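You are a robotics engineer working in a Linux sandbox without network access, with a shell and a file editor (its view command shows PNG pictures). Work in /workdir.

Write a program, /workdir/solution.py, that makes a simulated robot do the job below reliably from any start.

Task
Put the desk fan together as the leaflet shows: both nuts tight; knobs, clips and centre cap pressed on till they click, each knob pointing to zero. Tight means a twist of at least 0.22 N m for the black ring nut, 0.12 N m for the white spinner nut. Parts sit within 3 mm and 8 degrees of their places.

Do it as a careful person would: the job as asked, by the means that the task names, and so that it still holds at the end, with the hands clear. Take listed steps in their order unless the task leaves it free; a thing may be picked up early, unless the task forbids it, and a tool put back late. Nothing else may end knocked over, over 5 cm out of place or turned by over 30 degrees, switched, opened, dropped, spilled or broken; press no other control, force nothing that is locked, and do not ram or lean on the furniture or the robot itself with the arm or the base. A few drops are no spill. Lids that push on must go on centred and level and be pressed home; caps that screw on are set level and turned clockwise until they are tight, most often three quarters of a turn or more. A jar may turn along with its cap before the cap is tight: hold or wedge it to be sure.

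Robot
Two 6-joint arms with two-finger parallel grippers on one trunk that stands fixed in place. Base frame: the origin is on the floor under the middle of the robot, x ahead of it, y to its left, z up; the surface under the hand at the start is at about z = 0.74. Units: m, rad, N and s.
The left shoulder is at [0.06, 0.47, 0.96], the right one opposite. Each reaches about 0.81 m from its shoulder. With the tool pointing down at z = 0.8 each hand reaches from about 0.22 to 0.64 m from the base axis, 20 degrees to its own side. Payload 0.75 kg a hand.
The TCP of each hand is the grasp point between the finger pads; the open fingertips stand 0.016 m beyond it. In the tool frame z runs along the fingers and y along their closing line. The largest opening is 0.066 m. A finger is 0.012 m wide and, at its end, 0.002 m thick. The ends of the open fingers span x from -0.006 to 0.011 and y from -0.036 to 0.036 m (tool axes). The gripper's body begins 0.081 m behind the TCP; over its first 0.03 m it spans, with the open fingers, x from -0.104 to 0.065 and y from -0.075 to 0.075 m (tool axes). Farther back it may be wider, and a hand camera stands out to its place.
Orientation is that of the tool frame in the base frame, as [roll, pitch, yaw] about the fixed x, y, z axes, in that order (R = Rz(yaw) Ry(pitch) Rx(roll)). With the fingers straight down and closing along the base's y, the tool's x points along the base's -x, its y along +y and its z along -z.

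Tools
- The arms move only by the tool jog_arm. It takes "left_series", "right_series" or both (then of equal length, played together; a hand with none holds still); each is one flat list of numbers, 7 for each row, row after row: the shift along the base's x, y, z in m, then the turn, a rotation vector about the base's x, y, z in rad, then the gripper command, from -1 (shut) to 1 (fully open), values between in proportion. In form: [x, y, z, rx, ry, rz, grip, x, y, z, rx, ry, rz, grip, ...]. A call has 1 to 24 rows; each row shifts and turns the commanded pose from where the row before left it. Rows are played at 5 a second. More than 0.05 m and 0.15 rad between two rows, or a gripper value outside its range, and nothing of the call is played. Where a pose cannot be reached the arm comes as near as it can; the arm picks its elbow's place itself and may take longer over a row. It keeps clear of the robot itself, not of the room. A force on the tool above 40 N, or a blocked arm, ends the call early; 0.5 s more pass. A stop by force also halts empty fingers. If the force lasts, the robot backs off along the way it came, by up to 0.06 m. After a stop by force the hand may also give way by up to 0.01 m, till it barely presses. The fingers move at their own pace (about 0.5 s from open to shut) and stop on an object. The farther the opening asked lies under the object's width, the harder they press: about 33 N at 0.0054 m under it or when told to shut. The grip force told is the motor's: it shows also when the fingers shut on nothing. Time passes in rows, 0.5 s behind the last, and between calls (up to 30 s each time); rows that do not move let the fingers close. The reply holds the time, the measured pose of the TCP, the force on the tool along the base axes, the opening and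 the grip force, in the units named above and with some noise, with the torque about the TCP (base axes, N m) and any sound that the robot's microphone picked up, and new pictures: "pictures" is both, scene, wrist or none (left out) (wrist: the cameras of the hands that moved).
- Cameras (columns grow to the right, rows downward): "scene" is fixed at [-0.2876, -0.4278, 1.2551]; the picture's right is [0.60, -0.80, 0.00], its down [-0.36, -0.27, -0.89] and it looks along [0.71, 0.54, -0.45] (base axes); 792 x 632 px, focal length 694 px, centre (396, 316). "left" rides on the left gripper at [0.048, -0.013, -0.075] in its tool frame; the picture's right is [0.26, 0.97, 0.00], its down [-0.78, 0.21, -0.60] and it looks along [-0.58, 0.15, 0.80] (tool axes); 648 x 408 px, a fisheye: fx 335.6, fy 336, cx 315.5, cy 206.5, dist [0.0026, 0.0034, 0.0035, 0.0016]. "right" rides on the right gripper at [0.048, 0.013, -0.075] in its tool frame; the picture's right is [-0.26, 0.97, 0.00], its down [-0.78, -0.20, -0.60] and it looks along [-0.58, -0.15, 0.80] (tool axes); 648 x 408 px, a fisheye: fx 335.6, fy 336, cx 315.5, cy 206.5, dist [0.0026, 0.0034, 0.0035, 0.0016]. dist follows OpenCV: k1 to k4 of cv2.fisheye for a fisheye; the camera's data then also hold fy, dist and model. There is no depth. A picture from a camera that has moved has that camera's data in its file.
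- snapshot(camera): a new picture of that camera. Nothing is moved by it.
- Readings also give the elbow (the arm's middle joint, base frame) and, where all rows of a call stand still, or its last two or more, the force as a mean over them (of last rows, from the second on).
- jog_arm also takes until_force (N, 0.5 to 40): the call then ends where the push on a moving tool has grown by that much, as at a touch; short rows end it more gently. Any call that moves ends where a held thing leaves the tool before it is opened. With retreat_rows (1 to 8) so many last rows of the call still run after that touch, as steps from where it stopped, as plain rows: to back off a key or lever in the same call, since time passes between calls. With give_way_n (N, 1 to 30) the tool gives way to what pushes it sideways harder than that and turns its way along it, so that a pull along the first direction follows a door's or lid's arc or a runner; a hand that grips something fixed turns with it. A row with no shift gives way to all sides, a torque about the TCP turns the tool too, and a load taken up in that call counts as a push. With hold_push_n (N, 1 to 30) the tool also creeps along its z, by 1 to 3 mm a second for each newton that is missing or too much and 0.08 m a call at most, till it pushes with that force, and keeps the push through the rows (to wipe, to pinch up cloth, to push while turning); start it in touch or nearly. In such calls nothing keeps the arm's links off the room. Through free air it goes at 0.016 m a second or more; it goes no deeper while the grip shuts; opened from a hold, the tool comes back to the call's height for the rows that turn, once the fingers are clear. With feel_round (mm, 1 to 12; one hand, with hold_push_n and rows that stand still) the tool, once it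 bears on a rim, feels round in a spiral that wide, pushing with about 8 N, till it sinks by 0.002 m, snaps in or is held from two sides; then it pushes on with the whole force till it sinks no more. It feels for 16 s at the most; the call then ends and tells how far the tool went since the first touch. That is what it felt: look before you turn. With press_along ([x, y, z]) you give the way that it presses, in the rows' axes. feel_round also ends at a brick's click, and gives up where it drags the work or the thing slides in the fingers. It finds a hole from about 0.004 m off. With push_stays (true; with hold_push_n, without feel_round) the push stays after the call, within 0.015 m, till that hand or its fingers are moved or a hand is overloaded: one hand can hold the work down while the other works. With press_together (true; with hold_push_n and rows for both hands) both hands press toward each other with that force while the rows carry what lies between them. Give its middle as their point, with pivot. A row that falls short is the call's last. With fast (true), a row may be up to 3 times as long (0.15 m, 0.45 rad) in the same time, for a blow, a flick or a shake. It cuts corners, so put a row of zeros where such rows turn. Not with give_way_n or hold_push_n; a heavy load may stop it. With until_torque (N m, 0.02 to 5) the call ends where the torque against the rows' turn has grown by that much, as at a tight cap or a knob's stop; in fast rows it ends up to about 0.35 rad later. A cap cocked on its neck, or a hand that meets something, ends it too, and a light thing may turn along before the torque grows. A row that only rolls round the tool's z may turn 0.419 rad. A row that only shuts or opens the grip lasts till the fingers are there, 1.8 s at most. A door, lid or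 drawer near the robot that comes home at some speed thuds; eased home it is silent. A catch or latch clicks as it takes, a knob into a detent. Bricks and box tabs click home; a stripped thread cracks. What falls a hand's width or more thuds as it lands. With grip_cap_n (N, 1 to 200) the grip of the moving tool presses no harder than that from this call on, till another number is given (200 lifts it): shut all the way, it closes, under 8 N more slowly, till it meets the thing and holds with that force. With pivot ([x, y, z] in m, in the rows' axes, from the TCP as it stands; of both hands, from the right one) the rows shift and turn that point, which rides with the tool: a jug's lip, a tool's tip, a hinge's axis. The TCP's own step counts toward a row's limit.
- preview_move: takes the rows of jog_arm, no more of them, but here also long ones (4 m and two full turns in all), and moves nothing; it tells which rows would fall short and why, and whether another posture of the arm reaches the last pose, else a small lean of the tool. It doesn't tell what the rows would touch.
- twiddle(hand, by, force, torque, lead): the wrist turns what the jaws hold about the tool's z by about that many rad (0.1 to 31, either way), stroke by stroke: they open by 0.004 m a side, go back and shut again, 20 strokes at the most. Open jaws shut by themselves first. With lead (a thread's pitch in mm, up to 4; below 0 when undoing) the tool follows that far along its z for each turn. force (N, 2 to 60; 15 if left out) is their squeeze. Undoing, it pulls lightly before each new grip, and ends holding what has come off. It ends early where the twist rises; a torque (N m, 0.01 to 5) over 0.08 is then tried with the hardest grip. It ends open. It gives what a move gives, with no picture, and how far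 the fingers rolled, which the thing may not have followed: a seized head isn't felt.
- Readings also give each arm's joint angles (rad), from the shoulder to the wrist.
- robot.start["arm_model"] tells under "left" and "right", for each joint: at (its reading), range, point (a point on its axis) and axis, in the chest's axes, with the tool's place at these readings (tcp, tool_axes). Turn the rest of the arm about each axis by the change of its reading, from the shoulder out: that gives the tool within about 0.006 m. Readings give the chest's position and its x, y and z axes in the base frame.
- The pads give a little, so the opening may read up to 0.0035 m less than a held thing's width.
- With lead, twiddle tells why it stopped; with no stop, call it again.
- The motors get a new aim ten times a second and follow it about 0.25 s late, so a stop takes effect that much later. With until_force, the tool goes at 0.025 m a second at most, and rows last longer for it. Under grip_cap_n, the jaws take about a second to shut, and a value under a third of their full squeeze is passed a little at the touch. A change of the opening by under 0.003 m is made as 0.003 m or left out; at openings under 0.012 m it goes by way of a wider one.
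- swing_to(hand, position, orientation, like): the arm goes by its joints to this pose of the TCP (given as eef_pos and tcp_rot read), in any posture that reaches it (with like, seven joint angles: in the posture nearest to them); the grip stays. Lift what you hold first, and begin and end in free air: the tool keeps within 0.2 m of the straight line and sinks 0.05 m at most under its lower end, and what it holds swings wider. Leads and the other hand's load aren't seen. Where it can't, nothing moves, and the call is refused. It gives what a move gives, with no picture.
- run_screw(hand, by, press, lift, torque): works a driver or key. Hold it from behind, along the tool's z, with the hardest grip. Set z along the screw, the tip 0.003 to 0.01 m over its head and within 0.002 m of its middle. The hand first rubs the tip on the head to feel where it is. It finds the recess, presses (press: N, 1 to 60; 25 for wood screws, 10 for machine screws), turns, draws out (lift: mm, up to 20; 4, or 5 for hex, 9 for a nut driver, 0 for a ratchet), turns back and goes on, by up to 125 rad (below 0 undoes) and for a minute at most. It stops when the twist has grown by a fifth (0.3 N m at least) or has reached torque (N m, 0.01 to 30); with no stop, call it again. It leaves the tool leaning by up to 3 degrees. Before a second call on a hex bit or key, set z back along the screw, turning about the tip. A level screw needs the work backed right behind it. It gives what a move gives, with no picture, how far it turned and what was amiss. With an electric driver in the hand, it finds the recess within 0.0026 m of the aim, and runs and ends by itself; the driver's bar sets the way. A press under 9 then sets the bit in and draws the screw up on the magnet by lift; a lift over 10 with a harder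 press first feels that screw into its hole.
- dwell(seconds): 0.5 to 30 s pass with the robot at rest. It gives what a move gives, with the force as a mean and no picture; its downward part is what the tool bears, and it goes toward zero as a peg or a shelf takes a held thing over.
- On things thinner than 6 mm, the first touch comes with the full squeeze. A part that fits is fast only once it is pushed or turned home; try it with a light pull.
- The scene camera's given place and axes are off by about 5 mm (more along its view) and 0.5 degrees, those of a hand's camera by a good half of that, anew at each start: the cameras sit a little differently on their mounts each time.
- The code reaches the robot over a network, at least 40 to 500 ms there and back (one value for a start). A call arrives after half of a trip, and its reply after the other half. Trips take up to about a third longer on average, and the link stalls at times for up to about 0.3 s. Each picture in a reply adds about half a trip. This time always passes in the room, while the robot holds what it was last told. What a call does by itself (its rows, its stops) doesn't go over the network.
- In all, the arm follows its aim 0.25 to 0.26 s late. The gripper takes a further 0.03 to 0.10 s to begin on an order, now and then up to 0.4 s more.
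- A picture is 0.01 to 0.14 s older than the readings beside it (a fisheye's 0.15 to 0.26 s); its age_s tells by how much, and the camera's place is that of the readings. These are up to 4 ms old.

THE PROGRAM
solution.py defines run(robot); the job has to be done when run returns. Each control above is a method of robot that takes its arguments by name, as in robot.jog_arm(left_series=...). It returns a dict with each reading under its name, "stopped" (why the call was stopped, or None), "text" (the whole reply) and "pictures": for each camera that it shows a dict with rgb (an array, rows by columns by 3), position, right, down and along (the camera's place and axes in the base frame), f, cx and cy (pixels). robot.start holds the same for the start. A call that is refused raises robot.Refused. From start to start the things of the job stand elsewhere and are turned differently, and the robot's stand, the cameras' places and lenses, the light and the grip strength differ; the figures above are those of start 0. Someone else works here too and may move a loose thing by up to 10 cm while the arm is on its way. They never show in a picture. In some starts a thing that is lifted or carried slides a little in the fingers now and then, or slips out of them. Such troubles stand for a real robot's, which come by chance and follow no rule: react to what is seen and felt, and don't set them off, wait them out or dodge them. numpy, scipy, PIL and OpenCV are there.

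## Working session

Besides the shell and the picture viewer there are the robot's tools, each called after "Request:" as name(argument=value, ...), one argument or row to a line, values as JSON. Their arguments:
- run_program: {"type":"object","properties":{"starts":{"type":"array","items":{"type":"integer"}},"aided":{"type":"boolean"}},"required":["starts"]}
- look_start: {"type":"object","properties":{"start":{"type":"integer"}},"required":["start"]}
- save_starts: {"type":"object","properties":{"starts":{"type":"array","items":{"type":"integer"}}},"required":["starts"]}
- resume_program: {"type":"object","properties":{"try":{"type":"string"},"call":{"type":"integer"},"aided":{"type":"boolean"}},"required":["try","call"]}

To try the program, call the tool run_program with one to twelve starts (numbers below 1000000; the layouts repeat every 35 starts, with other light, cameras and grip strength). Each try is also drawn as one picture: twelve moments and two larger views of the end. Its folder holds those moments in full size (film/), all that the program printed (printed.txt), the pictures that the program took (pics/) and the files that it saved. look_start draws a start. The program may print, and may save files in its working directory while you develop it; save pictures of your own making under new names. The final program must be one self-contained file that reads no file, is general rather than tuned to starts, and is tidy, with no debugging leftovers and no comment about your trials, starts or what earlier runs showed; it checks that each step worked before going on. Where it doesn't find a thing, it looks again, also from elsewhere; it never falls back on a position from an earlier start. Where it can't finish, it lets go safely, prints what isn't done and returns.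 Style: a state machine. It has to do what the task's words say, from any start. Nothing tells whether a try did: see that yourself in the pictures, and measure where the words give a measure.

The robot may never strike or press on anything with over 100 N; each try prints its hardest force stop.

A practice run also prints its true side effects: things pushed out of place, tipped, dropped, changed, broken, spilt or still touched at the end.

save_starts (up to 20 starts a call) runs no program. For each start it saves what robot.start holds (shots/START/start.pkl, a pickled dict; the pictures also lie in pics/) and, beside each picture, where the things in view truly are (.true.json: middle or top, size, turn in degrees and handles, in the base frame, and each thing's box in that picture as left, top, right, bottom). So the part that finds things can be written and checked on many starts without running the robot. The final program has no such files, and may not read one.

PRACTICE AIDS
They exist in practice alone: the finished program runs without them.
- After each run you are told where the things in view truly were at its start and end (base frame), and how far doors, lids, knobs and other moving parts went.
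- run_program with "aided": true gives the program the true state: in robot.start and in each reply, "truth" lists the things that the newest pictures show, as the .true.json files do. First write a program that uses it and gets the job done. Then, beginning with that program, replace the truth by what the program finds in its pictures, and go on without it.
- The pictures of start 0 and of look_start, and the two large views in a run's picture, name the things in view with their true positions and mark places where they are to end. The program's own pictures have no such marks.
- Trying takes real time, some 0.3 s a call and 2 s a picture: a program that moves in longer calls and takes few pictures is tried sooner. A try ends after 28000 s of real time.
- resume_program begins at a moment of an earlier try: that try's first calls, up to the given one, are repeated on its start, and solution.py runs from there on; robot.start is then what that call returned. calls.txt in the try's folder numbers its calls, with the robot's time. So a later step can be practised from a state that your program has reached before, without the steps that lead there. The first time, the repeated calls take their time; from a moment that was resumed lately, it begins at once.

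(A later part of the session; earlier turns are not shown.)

```bash
cd /workdir && cat src/j_job.py
```

```text
from i_skills import *  # BUILD-DROP

# ----------------------------------------------------------------------------------------------
# The job as a state machine.  Each state does one step, checks it, and returns the next state.
# ----------------------------------------------------------------------------------------------

CLICKING = (*KNOBS, CLIP, CAP)
LIGHT_GRIP = {RING_NUT: 8, SPINNER_NUT: 6}
TIGHT = {RING_NUT: 0.33, SPINNER_NUT: 0.21}  # N m as read, which takes in the wrist's own friction
MOST_SETBACKS, MOST_PLANS, MOST_STROKES = 8, 24, 24


class Job(Worker):
    def __init__(self, robot):
        super().__init__(robot)
        self.surveys = self.clicks = 0
        self.offered = self.fast = False
        self.lost = True
        self.advance()

    def run(self, state):
        while state:
            self.enter(state)  # DEBUG
            try:
                state = state()
            except Setback as setback:
                print(f"Setback in step '{state.__name__}': {setback}")
                self.setbacks += 1
                self.lost |= isinstance(setback, Lost) or self.setbacks % 3 == 0
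                state = None if state == self.give_up else self.recover if self.setbacks <= MOST_SETBACKS else self.give_up
        missing = ORDER[len(self.fan.parts):] if self.room else ORDER
        print("Not done: " + ", ".join(kind.name for kind in missing) if missing else "The fan is put together.")

    def advance(self):
        """Start the counts of attempts afresh, since the job has got on."""
        self.setbacks = self.plans = 0
        self.rejected = []

    def begin(self):
        """Take both arms out of each other's way."""
        self.use(self.arms[1])
        return self.survey

    def survey(self):
        """Look the table over, and find the fan and the parts that are still loose."""
        last_seen = self.plan.thing.middle if self.plan and self.setbacks > 1 else None
        views = self.sweep((0, 25, -25)[self.setbacks % 3])
        if self.room and self.fan.has(WHITE_GUARD):
            closer = self.circle(apply(self.fan.pose, 60 * MM * UP), 0.27, 4)
            self.fan.pose = levelled(self.fan.pose)
            self.find_fan(closer[-1], reach=15 * MM)
            views, things = views + closer, []
        else:
            self.calibrate(views)
            things = self.room.things
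        if last_seen is not None:
            views += self.circle(np.r_[last_seen[:2], BOARD_Z], 0.22, 3)
        wanted = [kind for kind in ORDER[len(self.fan.parts):] if all(thing.kind is not kind for thing in things)]
        doubted = [thing for thing in self.rejected if thing.kind.small
                   and sum(thing.covers(other.middle) for other in self.rejected) > 1]
        found = find_things(views, wanted, self.room.board, things + self.fan.pieces + doubted)
        self.room = Room(self.arms, self.room.board, self.fan, things + found)
        self.surveyed()  # DEBUG
        if len(found) < len(wanted) and self.setbacks < 2:
            raise Lost("not all parts are in sight")
        self.lost = False
        return self.choose

    def choose(self):
        """Decide what to move next, with which arm and where to."""
        if len(self.fan.parts) == len(ORDER):
            return self.finish
        self.plans += 1
        if self.plans > MOST_PLANS:
            return self.give_up
        self.fan.pose, self.offered, self.fast = levelled(self.fan.pose), False, False
        plan, self.room.near = self.room.next_plan(), None
        if plan is None:
            raise Lost(f"there is no way to get the {self.fan.due.name} to its place")
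        self.use(plan.arm)
        self.plan, self.arm.opening = plan, plan.thing.kind.opening
        self.planned()  # DEBUG
        return self.rehearse if plan.mounts and self.kind in GUARDS else self.approach

    def rehearse(self):
        """A guard in the hand hides the fan, so look at the fan first from where the hand will be."""
        seat = SEATS[self.kind]
        self.find_fan(self.look_from(raised(self.plan.end, seat.mouth - seat.end + 5 * MM)), reach=12 * MM)
        return self.approach

    def approach(self):
        """Look at the part from some way off and from just above it."""
        plan, arm, hover = self.plan, self.arm, self.kind.hover
        posture = arm.joints_for(raised(plan.grasp, hover))
        vantages = sorted(self.room.vantages(arm, plan.thing.middle, 0.2), key=lambda tool: norm(arm.joints_for(tool) - posture))
        views = [self.look_from(tool) for tool in vantages[:1]]
        if not views or self.recognise(views, 20 * MM):
            views.append(self.look_from(raised(plan.grasp, hover)))
            if self.recognise(views, 8 * MM if vantages else 20 * MM):
                return self.take
        self.room.near = plan
        return self.choose

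    def take(self):
        """Close the fingers on the part, lift it, and see how it sits in the hand."""
        arm, grasp, kind = self.arm, self.plan.grasp, self.kind
        arm.settle(raised(grasp, (20 if kind is STAND else 12) * MM), height=3 * MM)
        arm.move(grasp, rest=1, pace=0.012)
        arm.settle(grasp, tolerance=1 * MM)
        held = inverse(arm.tool) @ self.plan.thing.pose
        arm.grip(0, rest=3, grip_cap_n=200)
        self.note("shut", held[:3, 3] / MM)  # DEBUG
        if not self.grips:
            raise Setback(f"the fingers have missed the {kind.name}")
        if kind is STAND:
            return self.shove
        self.held = as_held(kind, held)
        self.find_held(self.rise(30 * MM), 2 * MM, 0.03)
        return self.carry

    def shove(self):
        """Slide or turn the stand on the board, taking some of its weight."""
        arm, stand = self.arm, self.plan.thing
        held = inverse(levelled(stand.pose)) @ arm.tool
        for where in self.plan.goal:
            arm.move(raised(where @ held, 4 * MM), free=False, pace=0.005, rest=1)
            self.fan.pose = stand.pose = levelled(arm.tool @ inverse(held))
        arm.relax()
        self.open(STAND.opening)
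        self.recognise([self.rise(STAND.hover)], 20 * MM)
        if self.room.stand_legs():
            return self.choose
        self.advance()
        return self.survey

    def carry(self):
        """Settle where the part can go, the way it sits in the hand."""
        thing, room = self.plan.thing, self.room
        thing.pose = self.arm.tool @ self.held
        if self.plan.mounts:
            plan = (room.mounting(thing, self.arm, self.plan.seat) or room.mounting(thing, self.arm)
                    or room.ferrying(thing, holder=self.arm))
            if plan is None:
                self.plan.seat, self.plan.end = None, self.plan.grasp
            else:
                plan.grasp, self.plan = self.plan.grasp, plan
        return self.offer if self.plan.mounts else self.put_down

    def put_down(self):
        """Set the part on the board, and see how it has come to lie."""
        arm, thing, end, board = self.arm, self.plan.thing, self.plan.end, self.room.board
        self.travel(raised(end, 30 * MM), rest=1)
        skin = apply(end @ self.held, self.kind.skin)
        clear = min((skin[:, 2] - board.ground(skin)).min(), tip_heights(end, [self.kind.width], board)[0])
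        arm.settle(raised(end, 5 * MM - clear), tolerance=2 * MM, height=2 * MM)
        arm.move(raised(arm.tool, -8 * MM), free=False, pace=0.004, rest=1)
        arm.relax()
        thing.pose = arm.tool @ self.held
        self.open(self.kind.release)
        self.recognise([self.rise(self.kind.hover)], 20 * MM)
        return self.choose

    def offer(self):
        """Bring the part over its seat, and down to the mouth of the fit."""
        seat = SEATS[self.kind]
        self.clicks, self.strokes = self.link.clicks, 0
        self.find_both(self.look_from(self.at_height(seat.top + 12 * MM) @ inverse(self.held)), 12 * MM)
        self.offered = True
        if seat.top > seat.mouth:
            self.arm.settle(self.at_height(seat.top + 6 * MM), self.held, 1 * MM, 3 * MM)
        return self.insert

    def insert(self):
        """Line the part up by sight and try it in its fit; if it stays on the mouth, try again."""
        arm, seat = self.arm, SEATS[self.kind]
        depth, lever = min(5 * MM, seat.mouth - seat.rest), 0.12 if self.kind in GUARDS else 0.02
        for attempt in range(5):
            arm.settle(self.at_height(seat.mouth + 4 * MM), self.held, 1 * MM, 2 * MM, lever)
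            self.find_both(arm.look())
            arm.settle(self.at_height(seat.mouth + 3 * MM), self.held, 0.5 * MM, 1.5 * MM, lever)
            self.note("aimed", difference(arm.tool @ self.held, self.at_height(seat.mouth)) / MM, look=True)  # DEBUG
            short = self.lower(seat.mouth - depth - 1 * MM)
            self.note("probed", round(short / MM, 1), look=True)  # DEBUG
            if short > depth / 2 + 1 * MM and attempt and self.kind not in GUARDS:
                arm.feel(self.held)
                self.note("felt", look=True)  # DEBUG
            self.find_both(arm.look())
            miss = self.off_seat(arm.tool @ self.held)
            if norm(miss[:2]) < 3 * MM and miss[2] < seat.mouth - seat.end - depth / 2:
                return self.seat
            arm.move(raised(arm.tool, 5 * MM), free=False, pace=0.005)
        raise Setback(f"the {self.kind.name} does not go on")

    def seat(self):
        """Let the part down as far as it goes by itself."""
        seat = SEATS[self.kind]
        for _ in range(3):
            if self.height_of(self.arm.tool @ self.held) < seat.rest + 1 * MM:
                break
            self.lower(seat.rest - 1 * MM)
        self.note("seated", round((self.height_of(self.arm.tool @ self.held) - seat.rest) / MM, 1), look=True)  # DEBUG
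        return self.press if self.kind in CLICKING else self.catch_thread if self.kind in NUTS else self.let_go

    def push(self, frame, forces):
        """Push down ever harder until there is a click."""
        for force in forces:
            if self.link.clicks == self.clicks:
                self.arm.bear(frame, force)
                self.note("bear", force)  # DEBUG
        self.fast = self.link.clicks > self.clicks

    def press(self):
        """Press the held part on."""
        self.push(self.held, (4, 8, 12, 16, 20))
        return self.let_go

    def tap(self):
        """Press the part on with the shut fingertips, which can push harder than the grip holds."""
        arm = self.arm
        tip = placed(TIP_X + np.clip(-60 * arm.tool[2, 0], -4.8, 4.8), 0, TIP_Z)
        top = pose(apply(self.plan.thing.pose, UP * self.kind.height), arm.tool[:3, :3])
        arm.grip(0)
        arm.settle(raised(top, 4 * MM), tip, 0.7 * MM, 1.5 * MM)
        arm.move(raised(arm.tool, -6 * MM), free=False, pace=0.004, rest=1)
        self.push(tip, (8, 14, 20, 25, 30))
        arm.relax()
        arm.move(raised(arm.tool, 10 * MM), pace=0.01)
        if not self.fast:
            raise Setback(f"the {self.kind.name} does not click")
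        return self.let_go

    def catch_thread(self):
        """Give the nut its first turn.  The spinner nut would fall off if its thread had not caught."""
        arm = self.arm
        arm.grip(0, grip_cap_n=8)
        arm.bear(self.held, 2)
        arm.roll(LAST_TWIST - arm.joints[5], until_torque=0.08)
        self.height = self.height_of(arm.tool @ self.held)
        self.note("first stroke", round(self.height / MM, 1), look=True)  # DEBUG
        if self.kind is SPINNER_NUT:
            arm.move(raised(arm.tool, 4 * MM), free=False, pace=0.004, rest=1)
            self.note("pulled", round((self.height_of(arm.tool @ self.held) - self.height) / MM, 1), look=True)  # DEBUG
            if self.height_of(arm.tool @ self.held) > self.height + 2.7 * MM:
                raise Setback("the spinner nut has not caught its thread")
            arm.relax()
        return self.regrip

    def regrip(self):
        """Let go of the nut, turn the wrist back, and centre the fingers on the nut again."""
        arm, seat = self.arm, SEATS[self.kind]
        self.strokes += 1
        if self.strokes > MOST_STROKES:
            raise Setback(f"the {self.kind.name} does not get tight")
        self.open(self.kind.release + 2 * MM)
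        arm.relax()
        view = arm.view(arm.roll(FIRST_TWIST - arm.joints[5], rest=2, pictures="wrist"))
        fit = self.find_on_fan(view, [self.height], (0.4 * MM, 0.4 * MM, 1 * MM), 0.003)
        self.height = np.clip(self.height_of(fit.pose), seat.end, seat.mouth)
        axis, tool = self.fan.pose[:3, 2], arm.tool[:3, :3]
        centre = self.at_height(self.height + self.kind.tips_z + TIP_Z * MM)[:3, 3]
        arm.settle(pose(centre, turn_between(tool[:, 2], -axis) @ tool), tolerance=0.6 * MM)
        return self.screw

    def screw(self):
        """Turn the nut by one stroke of the wrist, with a light grip that lets it run true."""
        arm = self.arm
        arm.grip(0, grip_cap_n=LIGHT_GRIP[self.kind])
        if not self.grips:
            raise Setback(f"the fingers have missed the {self.kind.name}")
        arm.bear(np.eye(4), 1.5, rest=0)
        stopped = arm.roll(LAST_TWIST - arm.joints[5], until_torque=0.08)["stopped"]
        self.note("stroke", self.strokes, round(self.height / MM, 1), round(arm.joints[5], 2))  # DEBUG
        return self.tighten if stopped else self.regrip

    def tighten(self):
        """Grip hard, hold the stand down, and turn by small steps until the twist is enough."""
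        arm, goal = self.arm, TIGHT[self.kind]
        arm.grip(0, grip_cap_n=200)
        arm.bear(np.eye(4), 6, rest=1)
        for _ in range(12):
            twist = -arm.reading("torque") @ arm.read_pose()[:3, 2]
            self.note("twist", round(twist, 3), round(arm.joints[5], 3))  # DEBUG
            if twist >= goal:
                self.fast = True
                return self.let_go
            if arm.joints[5] > JOINT_RANGE[1, 5]:
                break
            arm.roll(np.clip((goal + 0.05 - twist) / 7, 0.01, 0.05))
        return self.regrip

    def let_go(self):
        self.arm.relax()
        self.open(self.kind.release)
        return self.inspect

    def inspect(self):
        """See that the part sits in its place."""
        kind, seat, thing = self.kind, SEATS[self.kind], self.plan.thing
        fit = self.find_on_fan(self.rise(30 * MM), [seat.end, seat.rest, seat.mouth], (1 * MM, 1 * MM, 2 * MM), 0.04)
        thing.pose, self.height = fit.pose, self.height_of(fit.pose)
        miss = self.off_seat(fit.pose)
        upright = fit.support > 0.42 and norm(miss[:2]) < 2.5 * MM and norm(miss[3:5]) < 6 * DEG
        down = upright and miss[2] < 2.5 * MM
        if self.fast and kind in CLICKING or down and (self.fast or kind not in CLICKING + NUTS):
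            self.room.things.remove(thing)
            self.fan.parts.append(Thing(kind, self.plan.seat))
            self.plan, self.offered = None, False
            self.advance()
            return self.choose
        if upright and self.height < (seat.mouth + seat.rest) / 2 + 1 * MM:
            if kind in CLICKING:
                return self.tap
            if kind in NUTS:
                return self.regrip
        self.offered = False
        raise Setback(f"the {kind.name} is not in its place")

    def recover(self):
        """Get the hand clear; then go on with what it holds, or else look afresh."""
        arm = self.arm
        arm.relax()
        if self.held is not None and self.grips:
            arm.grip(0, grip_cap_n=200)
            above = SEATS[self.kind].top + 12 * MM - self.height_of(arm.tool @ self.held) if self.offered else 0
            self.find_held(self.rise(max(above, 15 * MM)), 2 * MM, 0.03)
            self.offered = False
            return self.carry
        self.open(min(max(arm.opening, arm.gap + 10 * MM), FULL_GAP))
        if self.offered:
            return self.inspect
        if arm.tool[2, 3] < 0.96:
            self.rise(30 * MM)
        return self.survey if self.lost else self.choose

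    def give_up(self):
        """Set down what is held and withdraw."""
        if self.held is not None and self.grips and not self.offered:
            self.plan.end = self.plan.grasp
            self.put_down()
        self.arm.relax()
        self.open(min(max(self.arm.opening, self.arm.gap + 10 * MM), FULL_GAP))
        return self.finish()

    def finish(self):
        self.park()


def run(robot):
    job = Job(robot)
    job.run(job.begin)
```

```bash
cd /workdir && cat src/header.txt && cat src/f_arm.py && cat src/i_skills.py
```

```text
"""Puts the desk fan together as its leaflet shows.

The hands' cameras survey the table, the stand is slid to where both arms reach it, and the parts
go on in the leaflet's order: knobs, white guard, ring nut, spacer, propeller, spinner nut, teal
guard, clips, centre cap.  Each part is lined up by fitting its edges and the fan's to pictures.
The state machine is the class Job at the end of this file.
"""
from e_parts import *  # BUILD-DROP

# ----------------------------------------------------------------------------------------------
# One arm: its linkage, what its readings miss, and moves that allow for the joints' friction.
# Joints: waist, shoulder, elbow, forearm roll, wrist pitch, wrist twist.
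# ----------------------------------------------------------------------------------------------

UPPER_ARM, ELBOW_STEP, FOREARM, HAND_LENGTH = 0.3, 0.05955, 0.3, 0.2
ELBOW_REACH, ELBOW_LEAD = math.hypot(UPPER_ARM, ELBOW_STEP), math.atan2(ELBOW_STEP, UPPER_ARM)
JOINT_RANGE = np.array([(-2.6, -1.2, ELBOW_LEAD + 0.24, -2.0, 0.22, -2.95), (2.6, 1.2, 2.75, 2.0, 2.1, 2.95)])
DOWN = np.diag([-1.0, 1.0, -1.0])
WRIST_DROOP = 0.007
USUAL_ERRORS = np.r_[np.zeros(8), 4 * MM]
JOINT_STIFFNESS = np.array([57.0, 240.0, 220.0, 30.0, 37.0, 10.0])
SHOULDER, TWIST = np.eye(6)[[1, 5]]


class Setback(Exception):
    """A step did not go as planned."""


class Lost(Setback):
    """What is known of the table no longer fits what is seen."""


def turns_about(axis, angles):
    first, second = (axis + 1) % 3, (axis + 2) % 3
    result = np.zeros(np.shape(angles) + (3, 3))
    result[..., axis, axis] = 1
    result[..., first, first] = result[..., second, second] = np.cos(angles)
    result[..., second, first], result[..., first, second] = np.sin(angles), -np.sin(angles)
    return result


def linkage(shoulder, joints):
    """The tool's poses and the elbow's places for joint angles."""
    q = np.moveaxis(np.asarray(joints, float), -1, 0)
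    upper = turns_about(2, q[0]) @ turns_about(1, q[1])
    lower = upper @ turns_about(1, q[2])
    elbow = shoulder + upper @ np.array([ELBOW_STEP, 0, UPPER_ARM])
    tool = np.zeros(q[0].shape + (4, 4))
    tool[..., :3, :3] = lower @ turns_about(2, q[3]) @ turns_about(1, q[4]) @ turns_about(2, q[5])
    tool[..., :3, 3] = elbow + lower[..., 2] * FOREARM + tool[..., :3, 2] * HAND_LENGTH
    tool[..., 3, 3] = 1
    return tool, elbow


def joint_angles(shoulder, tool):
    """The joint angles for the tool's poses; the elbow comes out straight beyond the reach."""
    x, y, z = np.moveaxis(tool[..., :3, 3] - tool[..., :3, 2] * HAND_LENGTH - shoulder, -1, 0)
    square = x ** 2 + y ** 2 + z ** 2
    bend = np.arccos(np.clip((square - ELBOW_REACH ** 2 - FOREARM ** 2) / (2 * ELBOW_REACH * FOREARM), -1, 1))
    waist = np.arctan2(y, x)
    slope = np.arctan2(np.hypot(x, y), z) - np.arctan2(FOREARM * np.sin(bend), ELBOW_REACH + FOREARM * np.cos(bend))
    wrist = np.swapaxes(turns_about(2, waist) @ turns_about(1, slope + bend), -1, -2) @ tool[..., :3, :3]
    return np.stack([waist, slope - ELBOW_LEAD, bend + ELBOW_LEAD, np.arctan2(wrist[..., 1, 2], wrist[..., 0, 2]),
                     np.arccos(np.clip(wrist[..., 2, 2], -1, 1)), np.arctan2(wrist[..., 2, 1], -wrist[..., 2, 0])], -1)


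def wrist_droop(joints):
    """How far the hand's weight turns the wrist beyond its readings."""
    slope, roll, pitch = joints[..., 1] + joints[..., 2], joints[..., 3], joints[..., 4]
    droop = np.zeros(np.shape(joints))
    droop[..., 3] = -np.sin(slope) * np.sin(pitch) * np.sin(roll)
    droop[..., 4] = np.sin(slope) * np.cos(pitch) * np.cos(roll) + np.cos(slope) * np.sin(pitch)
    return droop * WRIST_DROOP


def friction_lag(joints):
    """How far each joint's command stands from it after a move toward lesser and greater angles."""
    forearm = FOREARM * math.sin(joints[1] + joints[2])
    reach = ELBOW_REACH * math.sin(joints[1] + ELBOW_LEAD) + forearm
    sag = np.array([0, -39 * reach, -34 * forearm, 0, 0, 0])
    band = np.array([2, max(35 * reach - 2.5, 4), 7, 3, 3.2, 2.4])
    return (sag - band) * 1e-3, (sag + band) * 1e-3


def hand_turn(yaw, lean):
    """Fingers down, the camera looking toward the yaw, and the tips swung that way by the lean."""
    return turns_about(2, yaw) @ turns_about(1, -np.asarray(lean)) @ DOWN


def straight(first, last, count):
    step = difference(last, first)
    return np.array([nudged(first, step * (k + 1) / count) for k in range(count)])


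class Link:
    """The robot, with its latest readings and a count of the clicks that it has heard."""

    def __init__(self, robot):
        self.robot, self.latest = robot, robot.start
        self.clicks = 0

    def call(self, control, **arguments):
        try:
            reply = getattr(self.robot, control)(**arguments)
        except self.robot.Refused as refusal:
            raise Setback(f"{control} was refused: {refusal}")
        if "left_eef_pos" in reply:
            self.latest = reply
        self.clicks += sum(line.startswith("heard") and ("snap" in line or "click" in line) for line in reply["text"].splitlines())
        return reply


class Arm:
    def __init__(self, link, name):
        self.link, self.name = link, name
        self.side = 1 if name == "left" else -1
        start = link.robot.start
        self.shoulder = np.array(start["arm_model"][name]["point"][1]) + np.round(start["chest position"], 3)
        self.errors = USUAL_ERRORS
        self.mount = inverse(self.read_pose()) @ View(start["pictures"][name]).pose
        self.aim = joint_angles(self.shoulder, pose(self.reading("eef_pos") + 7 * MM * UP, DOWN))
        self.opening = FULL_GAP

    def reading(self, name):
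        return np.array(self.link.latest[f"{self.name}_{name}"], float)

    def read_pose(self):
        return pose(self.reading("eef_pos"), Rotation.from_euler("xyz", self.reading("tcp_rot")).as_matrix())

    @property
    def joints(self):
        return joint_angles(self.shoulder, self.read_pose())

    @property
    def gap(self):
        return float(self.reading("finger_gap"))

    @property
    def grip_command(self):
        return float(np.clip(2 * self.opening / FULL_GAP - 1, -1, 1))

    @property
    def tool(self):
        return self.tool_at(self.joints)

    def tool_at(self, joints, errors=None):
        """Where the tool truly is at these readings."""
        errors = self.errors if errors is None else errors
        return linkage(self.shoulder + errors[6:], joints + errors[:6] + wrist_droop(joints))[0]

    def joints_for(self, tool):
        joints = joint_angles(self.shoulder + self.errors[6:], tool)
        joints = joints - self.errors[:6] - wrist_droop(joints)
        joints[..., 5] = wrap(joints[..., 5])
        return joints

    def slack(self, joints):
        """How far the joints are from their nearest limit."""
        return np.minimum(joints - JOINT_RANGE[0], JOINT_RANGE[1] - joints).min(-1)

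    def rows_to(self, aims, pace):
        """Rows that take the command through these joint angles, at most `pace` metres each."""
        rows, here = [], self.aim
        for aim in aims:
            for count in range(1, 200):
                tools = linkage(self.shoulder, np.linspace(here, aim, count + 1))[0]
                steps = np.array([difference(b, a) for a, b in zip(tools, tools[1:])])
                if norm(steps[:, :3], axis=1).max() <= pace and norm(steps[:, 3:], axis=1).max() <= 0.145:
                    break
            rows += [[*map(float, step), self.grip_command] for step in steps]
            here = aim
        return rows

    def send(self, rows, **options):
        """Play rows.  A stop that was not asked for is a setback."""
        reply = self.link.call("jog_arm", **{f"{self.name}_series": np.ravel(rows).tolist()}, **options)
        if reply["stopped"]:
            self.aim = self.joints
            if not {"until_torque", "feel_round"} & set(options):
                raise Setback(reply["stopped"])
        return reply

    def play(self, aims, pace=0.04, rest=0, look=False, **options):
        """Send the command through joint angles, then rest for so many rows."""
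        rows = self.rows_to(list(aims) + [aims[-1]] * rest, pace)
        batches = np.array_split(rows, math.ceil(len(rows) / 24))
        for number, batch in enumerate(batches, 1):
            pictures = {"pictures": "wrist"} if look and number == len(batches) else {}
            reply = self.send(batch, **pictures, **options)
            if reply["stopped"]:
                return reply
        self.aim = np.array(aims[-1])
        return reply

    def lead(self, path):
        """Commands that bring the joints along a path although friction holds each one back, and
        the way that each joint goes last."""
        aims, here, ahead, ways = [], self.joints, self.aim - self.joints, np.zeros(6)
        for joints in path:
            moving = np.abs(joints - here) > 1.2e-3
            ways = np.where(moving, np.sign(joints - here), ways)
            if not aims:
                aims.append(here + np.choose(ways.astype(int) + 1, np.insert(friction_lag(here), 1, ahead, 0)))
            here = np.where(moving, joints, here)
            aims.append(here + np.choose(ways.astype(int) + 1, np.insert(friction_lag(here), 1, ahead, 0)))
        return aims, ways

    def follow(self, path, free=True, **options):
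        """Go along a path of joint angles.  Where the hand comes to rest in free air, that tells
        where its command truly stands."""
        aims, ways = self.lead(path)
        reply = self.play(aims, **options)
        if free and options.get("rest"):
            low, high = friction_lag(self.joints)
            ahead = self.aim - self.joints
            self.aim += 0.5 * (np.choose(ways.astype(int) + 1, [low, np.clip(ahead, low, high), high]) - ahead)
        return reply

    def line(self, first, last):
        """Joint angles along a straight move of the tool."""
        step = difference(last, first)
        count = math.ceil(max(norm(step[:3]) / 0.03, norm(step[3:]) / 0.13, 1))
        return list(self.joints_for(straight(first, last, count)))

    def move(self, target, **options):
        return self.follow(self.line(self.tool, target), **options)

    def rates(self, joints, held):
        """How a frame that rides with the tool moves with each joint."""
        here = self.tool_at(joints) @ held
        return np.array([difference(tool @ held, here) for tool in self.tool_at(joints + 1e-6 * np.eye(6))]).T / 1e-6

    def settle(self, target, held=np.eye(4), tolerance=0.5 * MM, height=1.2 * MM, lever=0.02):
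        """Bring a frame that rides with the tool onto the target.  The wrist does the fine part,
        which leaves the friction of the big joints undisturbed."""
        for _ in range(7):
            miss = difference(target, self.tool @ held)
            if norm(miss[:2]) > 3.5 * MM or abs(miss[2]) > height or norm(miss[3:]) > 1.5 * DEG:
                self.move(target @ inverse(held), rest=1, pace=0.012)
            elif math.hypot(*miss[:2], miss[5] * lever) > tolerance:
                step = np.linalg.solve(self.rates(self.joints, held)[[0, 1, 5], 3:], miss[[0, 1, 5]])
                self.follow([self.joints + np.r_[0, 0, 0, step]], rest=1)
            else:
                break

    def stir(self, shift, held, radius, turns):
        """Shift the tool while the wrist takes the held frame round in small circles."""
        path = self.joints_for(straight(self.tool, pose(shift) @ self.tool, 6 * turns))
        rates = self.rates(self.joints, held)[[0, 1, 5], 3:]
        path[:-1, 3:] += [np.linalg.solve(rates, radius * along(k * 60 * DEG)) for k in range(len(path) - 1)]
        return self.follow(path, free=False, pace=0.005, rest=1)

    def relax(self, **options):
        """Take the command back to where the hand is, so that it presses on nothing."""
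        return self.play([self.joints + np.mean(friction_lag(self.joints), 0)], pace=0.01, **options)

    def bear(self, held, force, rest=2, **options):
        """Push straight down with the held frame, with this force beyond the shoulder's friction."""
        joints = self.joints
        low, high = friction_lag(joints)
        load = self.rates(joints, held)[2] * -force / JOINT_STIFFNESS
        return self.play([joints + np.where(SHOULDER * force > 0, high, (low + high) / 2) + load], pace=0.005, rest=rest,
                         **options)

    def feel(self, held, push=4, width=3):
        """Feel round for the hole.  The command creeps meanwhile; the load tells where to."""
        reply = self.play([self.aim], rest=1, hold_push_n=push, feel_round=width, press_along=[0, 0, -1])
        if not reply["stopped"]:
            load = self.rates(self.joints, held)[:3].T @ -self.reading("contact_force") / JOINT_STIFFNESS
            self.aim = self.joints + np.mean(friction_lag(self.joints), 0) + load
        return reply

    def roll(self, angle, rest=1, **options):
        """Turn the last joint alone."""
        count = math.ceil(abs(angle) / 0.4)
        step = linkage(self.shoulder, self.aim)[0][:3, 2] * angle / max(count, 1)
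        rows = [[0, 0, 0, *step, self.grip_command]] * count + [[0] * 6 + [self.grip_command]] * rest
        reply = self.send(rows, **options)
        if not reply["stopped"]:
            self.aim = self.aim + TWIST * angle
        return reply

    def grip(self, opening, rest=2, **options):
        self.opening = opening
        return self.play([self.aim], rest=rest, **options)

    def view(self, reply):
        view = View(reply["pictures"][self.name])
        view.arm, view.joints, view.gap = self, self.joints, self.gap
        return self.locate(view)

    def locate(self, view):
        view.pose = self.tool_at(view.joints) @ self.mount
        mask_fingers(view, self.mount, view.gap)
        return view

    def look(self):
        return self.view(self.link.call("snapshot", camera=self.name))
from h_room import *  # BUILD-DROP

# ----------------------------------------------------------------------------------------------
# Looking and moving: what the steps of the job are made of.
# ----------------------------------------------------------------------------------------------

# Poses from which a hand surveys its half of the table: x, y, and yaw and lean in degrees.
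SWEEP = ((0.27, 0.42, 0, 0), (0.39, 0.43, 0, 0), (0.51, 0.42, 0, 5), (0.49, 0.16, -15, 5), (0.38, 0.14, -15, 0), (0.27, 0.13, -15, 0))
# Ways in which a part may have slid or swung between the pads: shifts and turns in the tool's frame.
SLIPS = np.array([(4, 0, 0, 0, 0, 0), (-4, 0, 0, 0, 0, 0), (0, 0, 4, 0, 0, 0), (0, 0, -3, 0, 0, 0),
                  (0, 0, 0, 0, 8, 0), (0, 0, 0, 0, -8, 0)]) * np.repeat([MM, DEG], 3)
RIM_SLIPS = np.r_[SLIPS, [(0, 0, 0, sag * DEG, 0, swing * DEG) for sag in (-10, -7, -4, 0, 4, 7, 10) for swing in (-4, 0, 4)]]
FAN_SHIFT, FAN_TWIST = np.array([3, 3, 2]) * MM, np.array([0.01, 0.01, 0.03])


def levelled(where):
    return level_at(*where[:2, 3], yaw_of(where))


class Worker:
    """The arms, what is known of the room, the plan in hand, and the pose of the part in the tool's
    frame while it is held."""

    def __init__(self, robot):
        self.link = Link(robot)
        self.arms = [Arm(self.link, name) for name in ("left", "right")]
        self.arm, self.gauge = self.arms[0], Gauge(self.arms)
        self.room = self.plan = self.held = None

    @property
    def kind(self):
        return self.plan.thing.kind

    @property
    def fan(self):
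        return self.room.fan

    @property
    def grips(self):
        """Whether the fingers are shut on something as wide as the part."""
        return self.arm.opening == 0 and -3.8 * MM < self.arm.gap - self.kind.width < 2.5 * MM

    def use(self, arm):
        """Let this arm work, once the other has withdrawn."""
        if arm is not self.arm:
            self.park()
            self.arm = arm

    def park(self):
        self.travel(pose((0.28, 0.42 * self.arm.side, 1.02), DOWN))

    def travel(self, target, **options):
        load = None if self.held is None else self.plan.thing
        path = self.room.route(self.arm, target, load, self.held) if self.room else [self.arm.joints_for(target)]
        return self.arm.follow(path, **options)

    def look_from(self, target):
        return self.arm.view(self.travel(target, rest=2, look=True))

    def rise(self, height):
        """Go straight up, as far as the arm reaches, and look."""
        while height > 5 * MM and self.arm.joints_for(raised(self.arm.tool, height))[2] < JOINT_RANGE[0, 2] - 0.1:
            height -= 3 * MM
        return self.arm.view(self.arm.move(raised(self.arm.tool, height), pace=0.02, rest=2, look=True))

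    def open(self, opening):
        self.held = None
        self.arm.grip(opening, grip_cap_n=200)

    def sweep(self, swing):
        """Pictures of the whole table, with the hands turned aside by the swing."""
        views = []
        for arm in self.arms:
            self.use(arm)
            arm.opening = FULL_GAP
            own = [self.look_from(pose((x, y * arm.side, 1.0), hand_turn((yaw + swing) * arm.side * DEG, lean * DEG)))
                   for x, y, yaw, lean in SWEEP]
            if not self.gauge.sightings:
                arm.mount = max((fit_mount(view, arm.mount, view.gap) for view in own[2:]), key=lambda found: found[1])[0]
            views += map(arm.locate, own)
        return views

    def circle(self, point, distance, count):
        """Pictures of the point from several sides, with both hands."""
        views = []
        for arm in sorted(self.arms, key=lambda arm: arm is not self.arm):
            tools = self.room.vantages(arm, point, distance)
            for tool in tools[::1 + (len(tools) - 1) // count] if tools else ():
                self.use(arm)
                views.append(self.look_from(tool))
        return views

    def calibrate(self, views):
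        """Find the stand and the guards, and from them the arms' errors.  More pictures are added."""
        marks = find_landmarks(views, Board(views))
        if not marks or marks[0].kind is not STAND:
            raise Lost("the stand is not in sight")
        self.gauge.add(marks, views, (20 if self.gauge.sure else 45) * MM)
        parts, things = (self.fan.parts, self.room.things) if self.room else ([], [])
        self.room = Room(self.arms, Board(views), Fan(marks[0].pose, parts), marks[1:] + things)
        closer = self.circle(apply(self.fan.pose, 60 * MM * UP), 0.27, len(VANTAGES))
        self.gauge.add(marks, closer, 20 * MM)
        if not self.gauge.sure:
            raise Lost("too few pictures show the stand")
        views[:] = [view.arm.locate(view) for view in views + closer]
        self.room = Room(self.arms, Board(views), Fan(marks[0].pose, parts), marks[1:])
        self.note("gauge", [sum(s[0] is a for s in self.gauge.sightings) for a in self.arms], *[a.errors[:6] / DEG for a in self.arms])  # DEBUG

    def find_fan(self, view, blockers=(), reach=0.0, doubt=1.0):
        """Correct the fan's pose from this picture.  With a reach it is sought far round if need be."""
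        fan = self.fan
        fit = sight(view, fan.body, [fan.pose], doubt * FAN_SHIFT, doubt * FAN_TWIST, reach, blockers)
        if reach and fit.support < 0.4:
            steps = np.arange(-0.1, 0.11, 0.04)
            guesses = [pose((x, y, 0)) @ levelled(fan.pose) @ round_about(yaw) for x in steps for y in steps for yaw in (-20, 0, 20)]
            wide = sight(view, fan.body, guesses, (20 * MM, 20 * MM, 2 * MM), (0.01, 0.01, 0.2), 25 * MM, blockers, tries=6)
            fit = wide if wide.support > fit.support + 0.1 else fit
        self.seen("fan", view, fan.body, fit, fan.pose, blockers)  # DEBUG
        if fit.support > 0.33:
            fan.pose = fit.pose
        elif reach:
            raise Lost("the fan does not show where it should stand")

    def recognise(self, views, reach):
        """Find the planned part again near its place, and move the grasp along with it.  Tells whether
        the plan still suits the way it lies."""
        thing, kind, blockers = self.plan.thing, self.kind, self.room.blockers(self.plan.thing)
        where = end_for_end(views, kind, examine(views, kind, thing.middle[:2], self.room.board, reach, blockers).pose)
        fit = pin_down(views[-1], kind, [where], (3 * MM, 3 * MM, 2 * MM), (1 * DEG, 1 * DEG, 5 * DEG), 5 * MM * kind.small, blockers)
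        self.seen("loose", views[-1], kind.body, fit, thing.pose, blockers)  # DEBUG
        if fit.support < 0.45:
            self.rejected.append(thing)
            raise Lost(f"the {kind.name} is not where it was")
        before, old = thing.middle, thing.pose
        thing.pose = min((fit.pose @ round_about(yaw) for yaw in range(0, 360, kind.period or 2)),
                         key=lambda turned: norm(difference(turned, old)[3:]))
        step = difference(thing.pose, old)
        self.plan.grasp = pose(thing.middle, rot_z(step[5])) @ pose(-before) @ self.plan.grasp
        if kind is STAND:
            self.fan.pose = thing.pose
        return norm(step[:3]) < 12 * MM and norm(step[3:]) < 8 * DEG

    def find_held(self, view, shift, twist, blockers=()):
        """Correct the pose of the part in the hand from this picture, also if it has slid."""
        if not self.grips:
            raise Setback(f"the {self.kind.name} has slipped out")
        tool, body = self.arm.tool, self.kind.body
        guesses = [tool @ self.held @ round_about(yaw) for yaw in ((0, -3, 3, -6, 6) if self.kind in GUARDS else (0,))]
        fit = sight(view, body, guesses, shift, twist, 0.0, blockers)
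        if fit.support < 0.65:
            pads = placed(TIP_X, 0, TIP_Z - 4)
            slid = [tool @ nudged(pads, step) @ inverse(pads) @ self.held for step in (RIM_SLIPS if self.kind is WHITE_GUARD else SLIPS)]
            other = sight(view, body, slid, 2 * MM, 0.06, 0.0, blockers)
            fit = other if other.support > fit.support + 0.1 else fit
        self.seen("held", view, body, fit, guesses[0], blockers)  # DEBUG
        if fit.support < (0.4 if self.kind in GUARDS else 0.25):
            raise Setback(f"the {self.kind.name} does not show between the fingers")
        self.held = inverse(tool) @ fit.pose

    def at_height(self, height):
        """The pose of the part over its seat with its underside so high above the stand's."""
        return self.fan.pose @ raised(self.plan.seat, height - self.plan.seat[2, 3])

    def height_of(self, where):
        return (inverse(self.fan.pose) @ where)[2, 3]

    def off_seat(self, where):
        """The step from the part's seat to this pose, in the stand's frame."""
        return difference(inverse(self.fan.pose) @ where, self.plan.seat)

    def find_both(self, view, reach=0.0):
        """Correct the poses of the held part and of the fan below it.  The teal guard hides too much
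        of the fan to tell anything new about it."""
        self.find_held(view, 1.2 * MM, 0.02, [(self.fan.body, self.fan.pose)])
        hiding = [(self.kind.body, self.arm.tool @ self.held)]
        if self.kind is TEAL_GUARD:
            self.find_fan(view, hiding, doubt=0.1)
        else:
            self.find_fan(view, hiding, reach)

    def find_on_fan(self, view, heights, shift, twist):
        """The fit of the part that has been let go over its seat, at about one of these heights."""
        self.find_fan(view, [(self.kind.body, self.at_height(heights[0]))])
        blockers = [(self.fan.body, self.fan.pose)]
        fit = sight(view, self.kind.body, list(map(self.at_height, heights)), shift, twist, 0.0, blockers)
        self.seen("on fan", view, self.kind.body, fit, self.at_height(SEATS[self.kind].end), blockers)  # DEBUG
        return fit

    def lower(self, height):
        """Take the held part straight down to this height on the fan, and tell how far above it stays."""
        arm = self.arm
        drop = self.height_of(arm.tool @ self.held) - height
        arm.move(pose(-drop * self.fan.pose[:3, 2]) @ arm.tool, free=False, pace=0.004, rest=1)
        return self.height_of(arm.tool @ self.held) - height
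```

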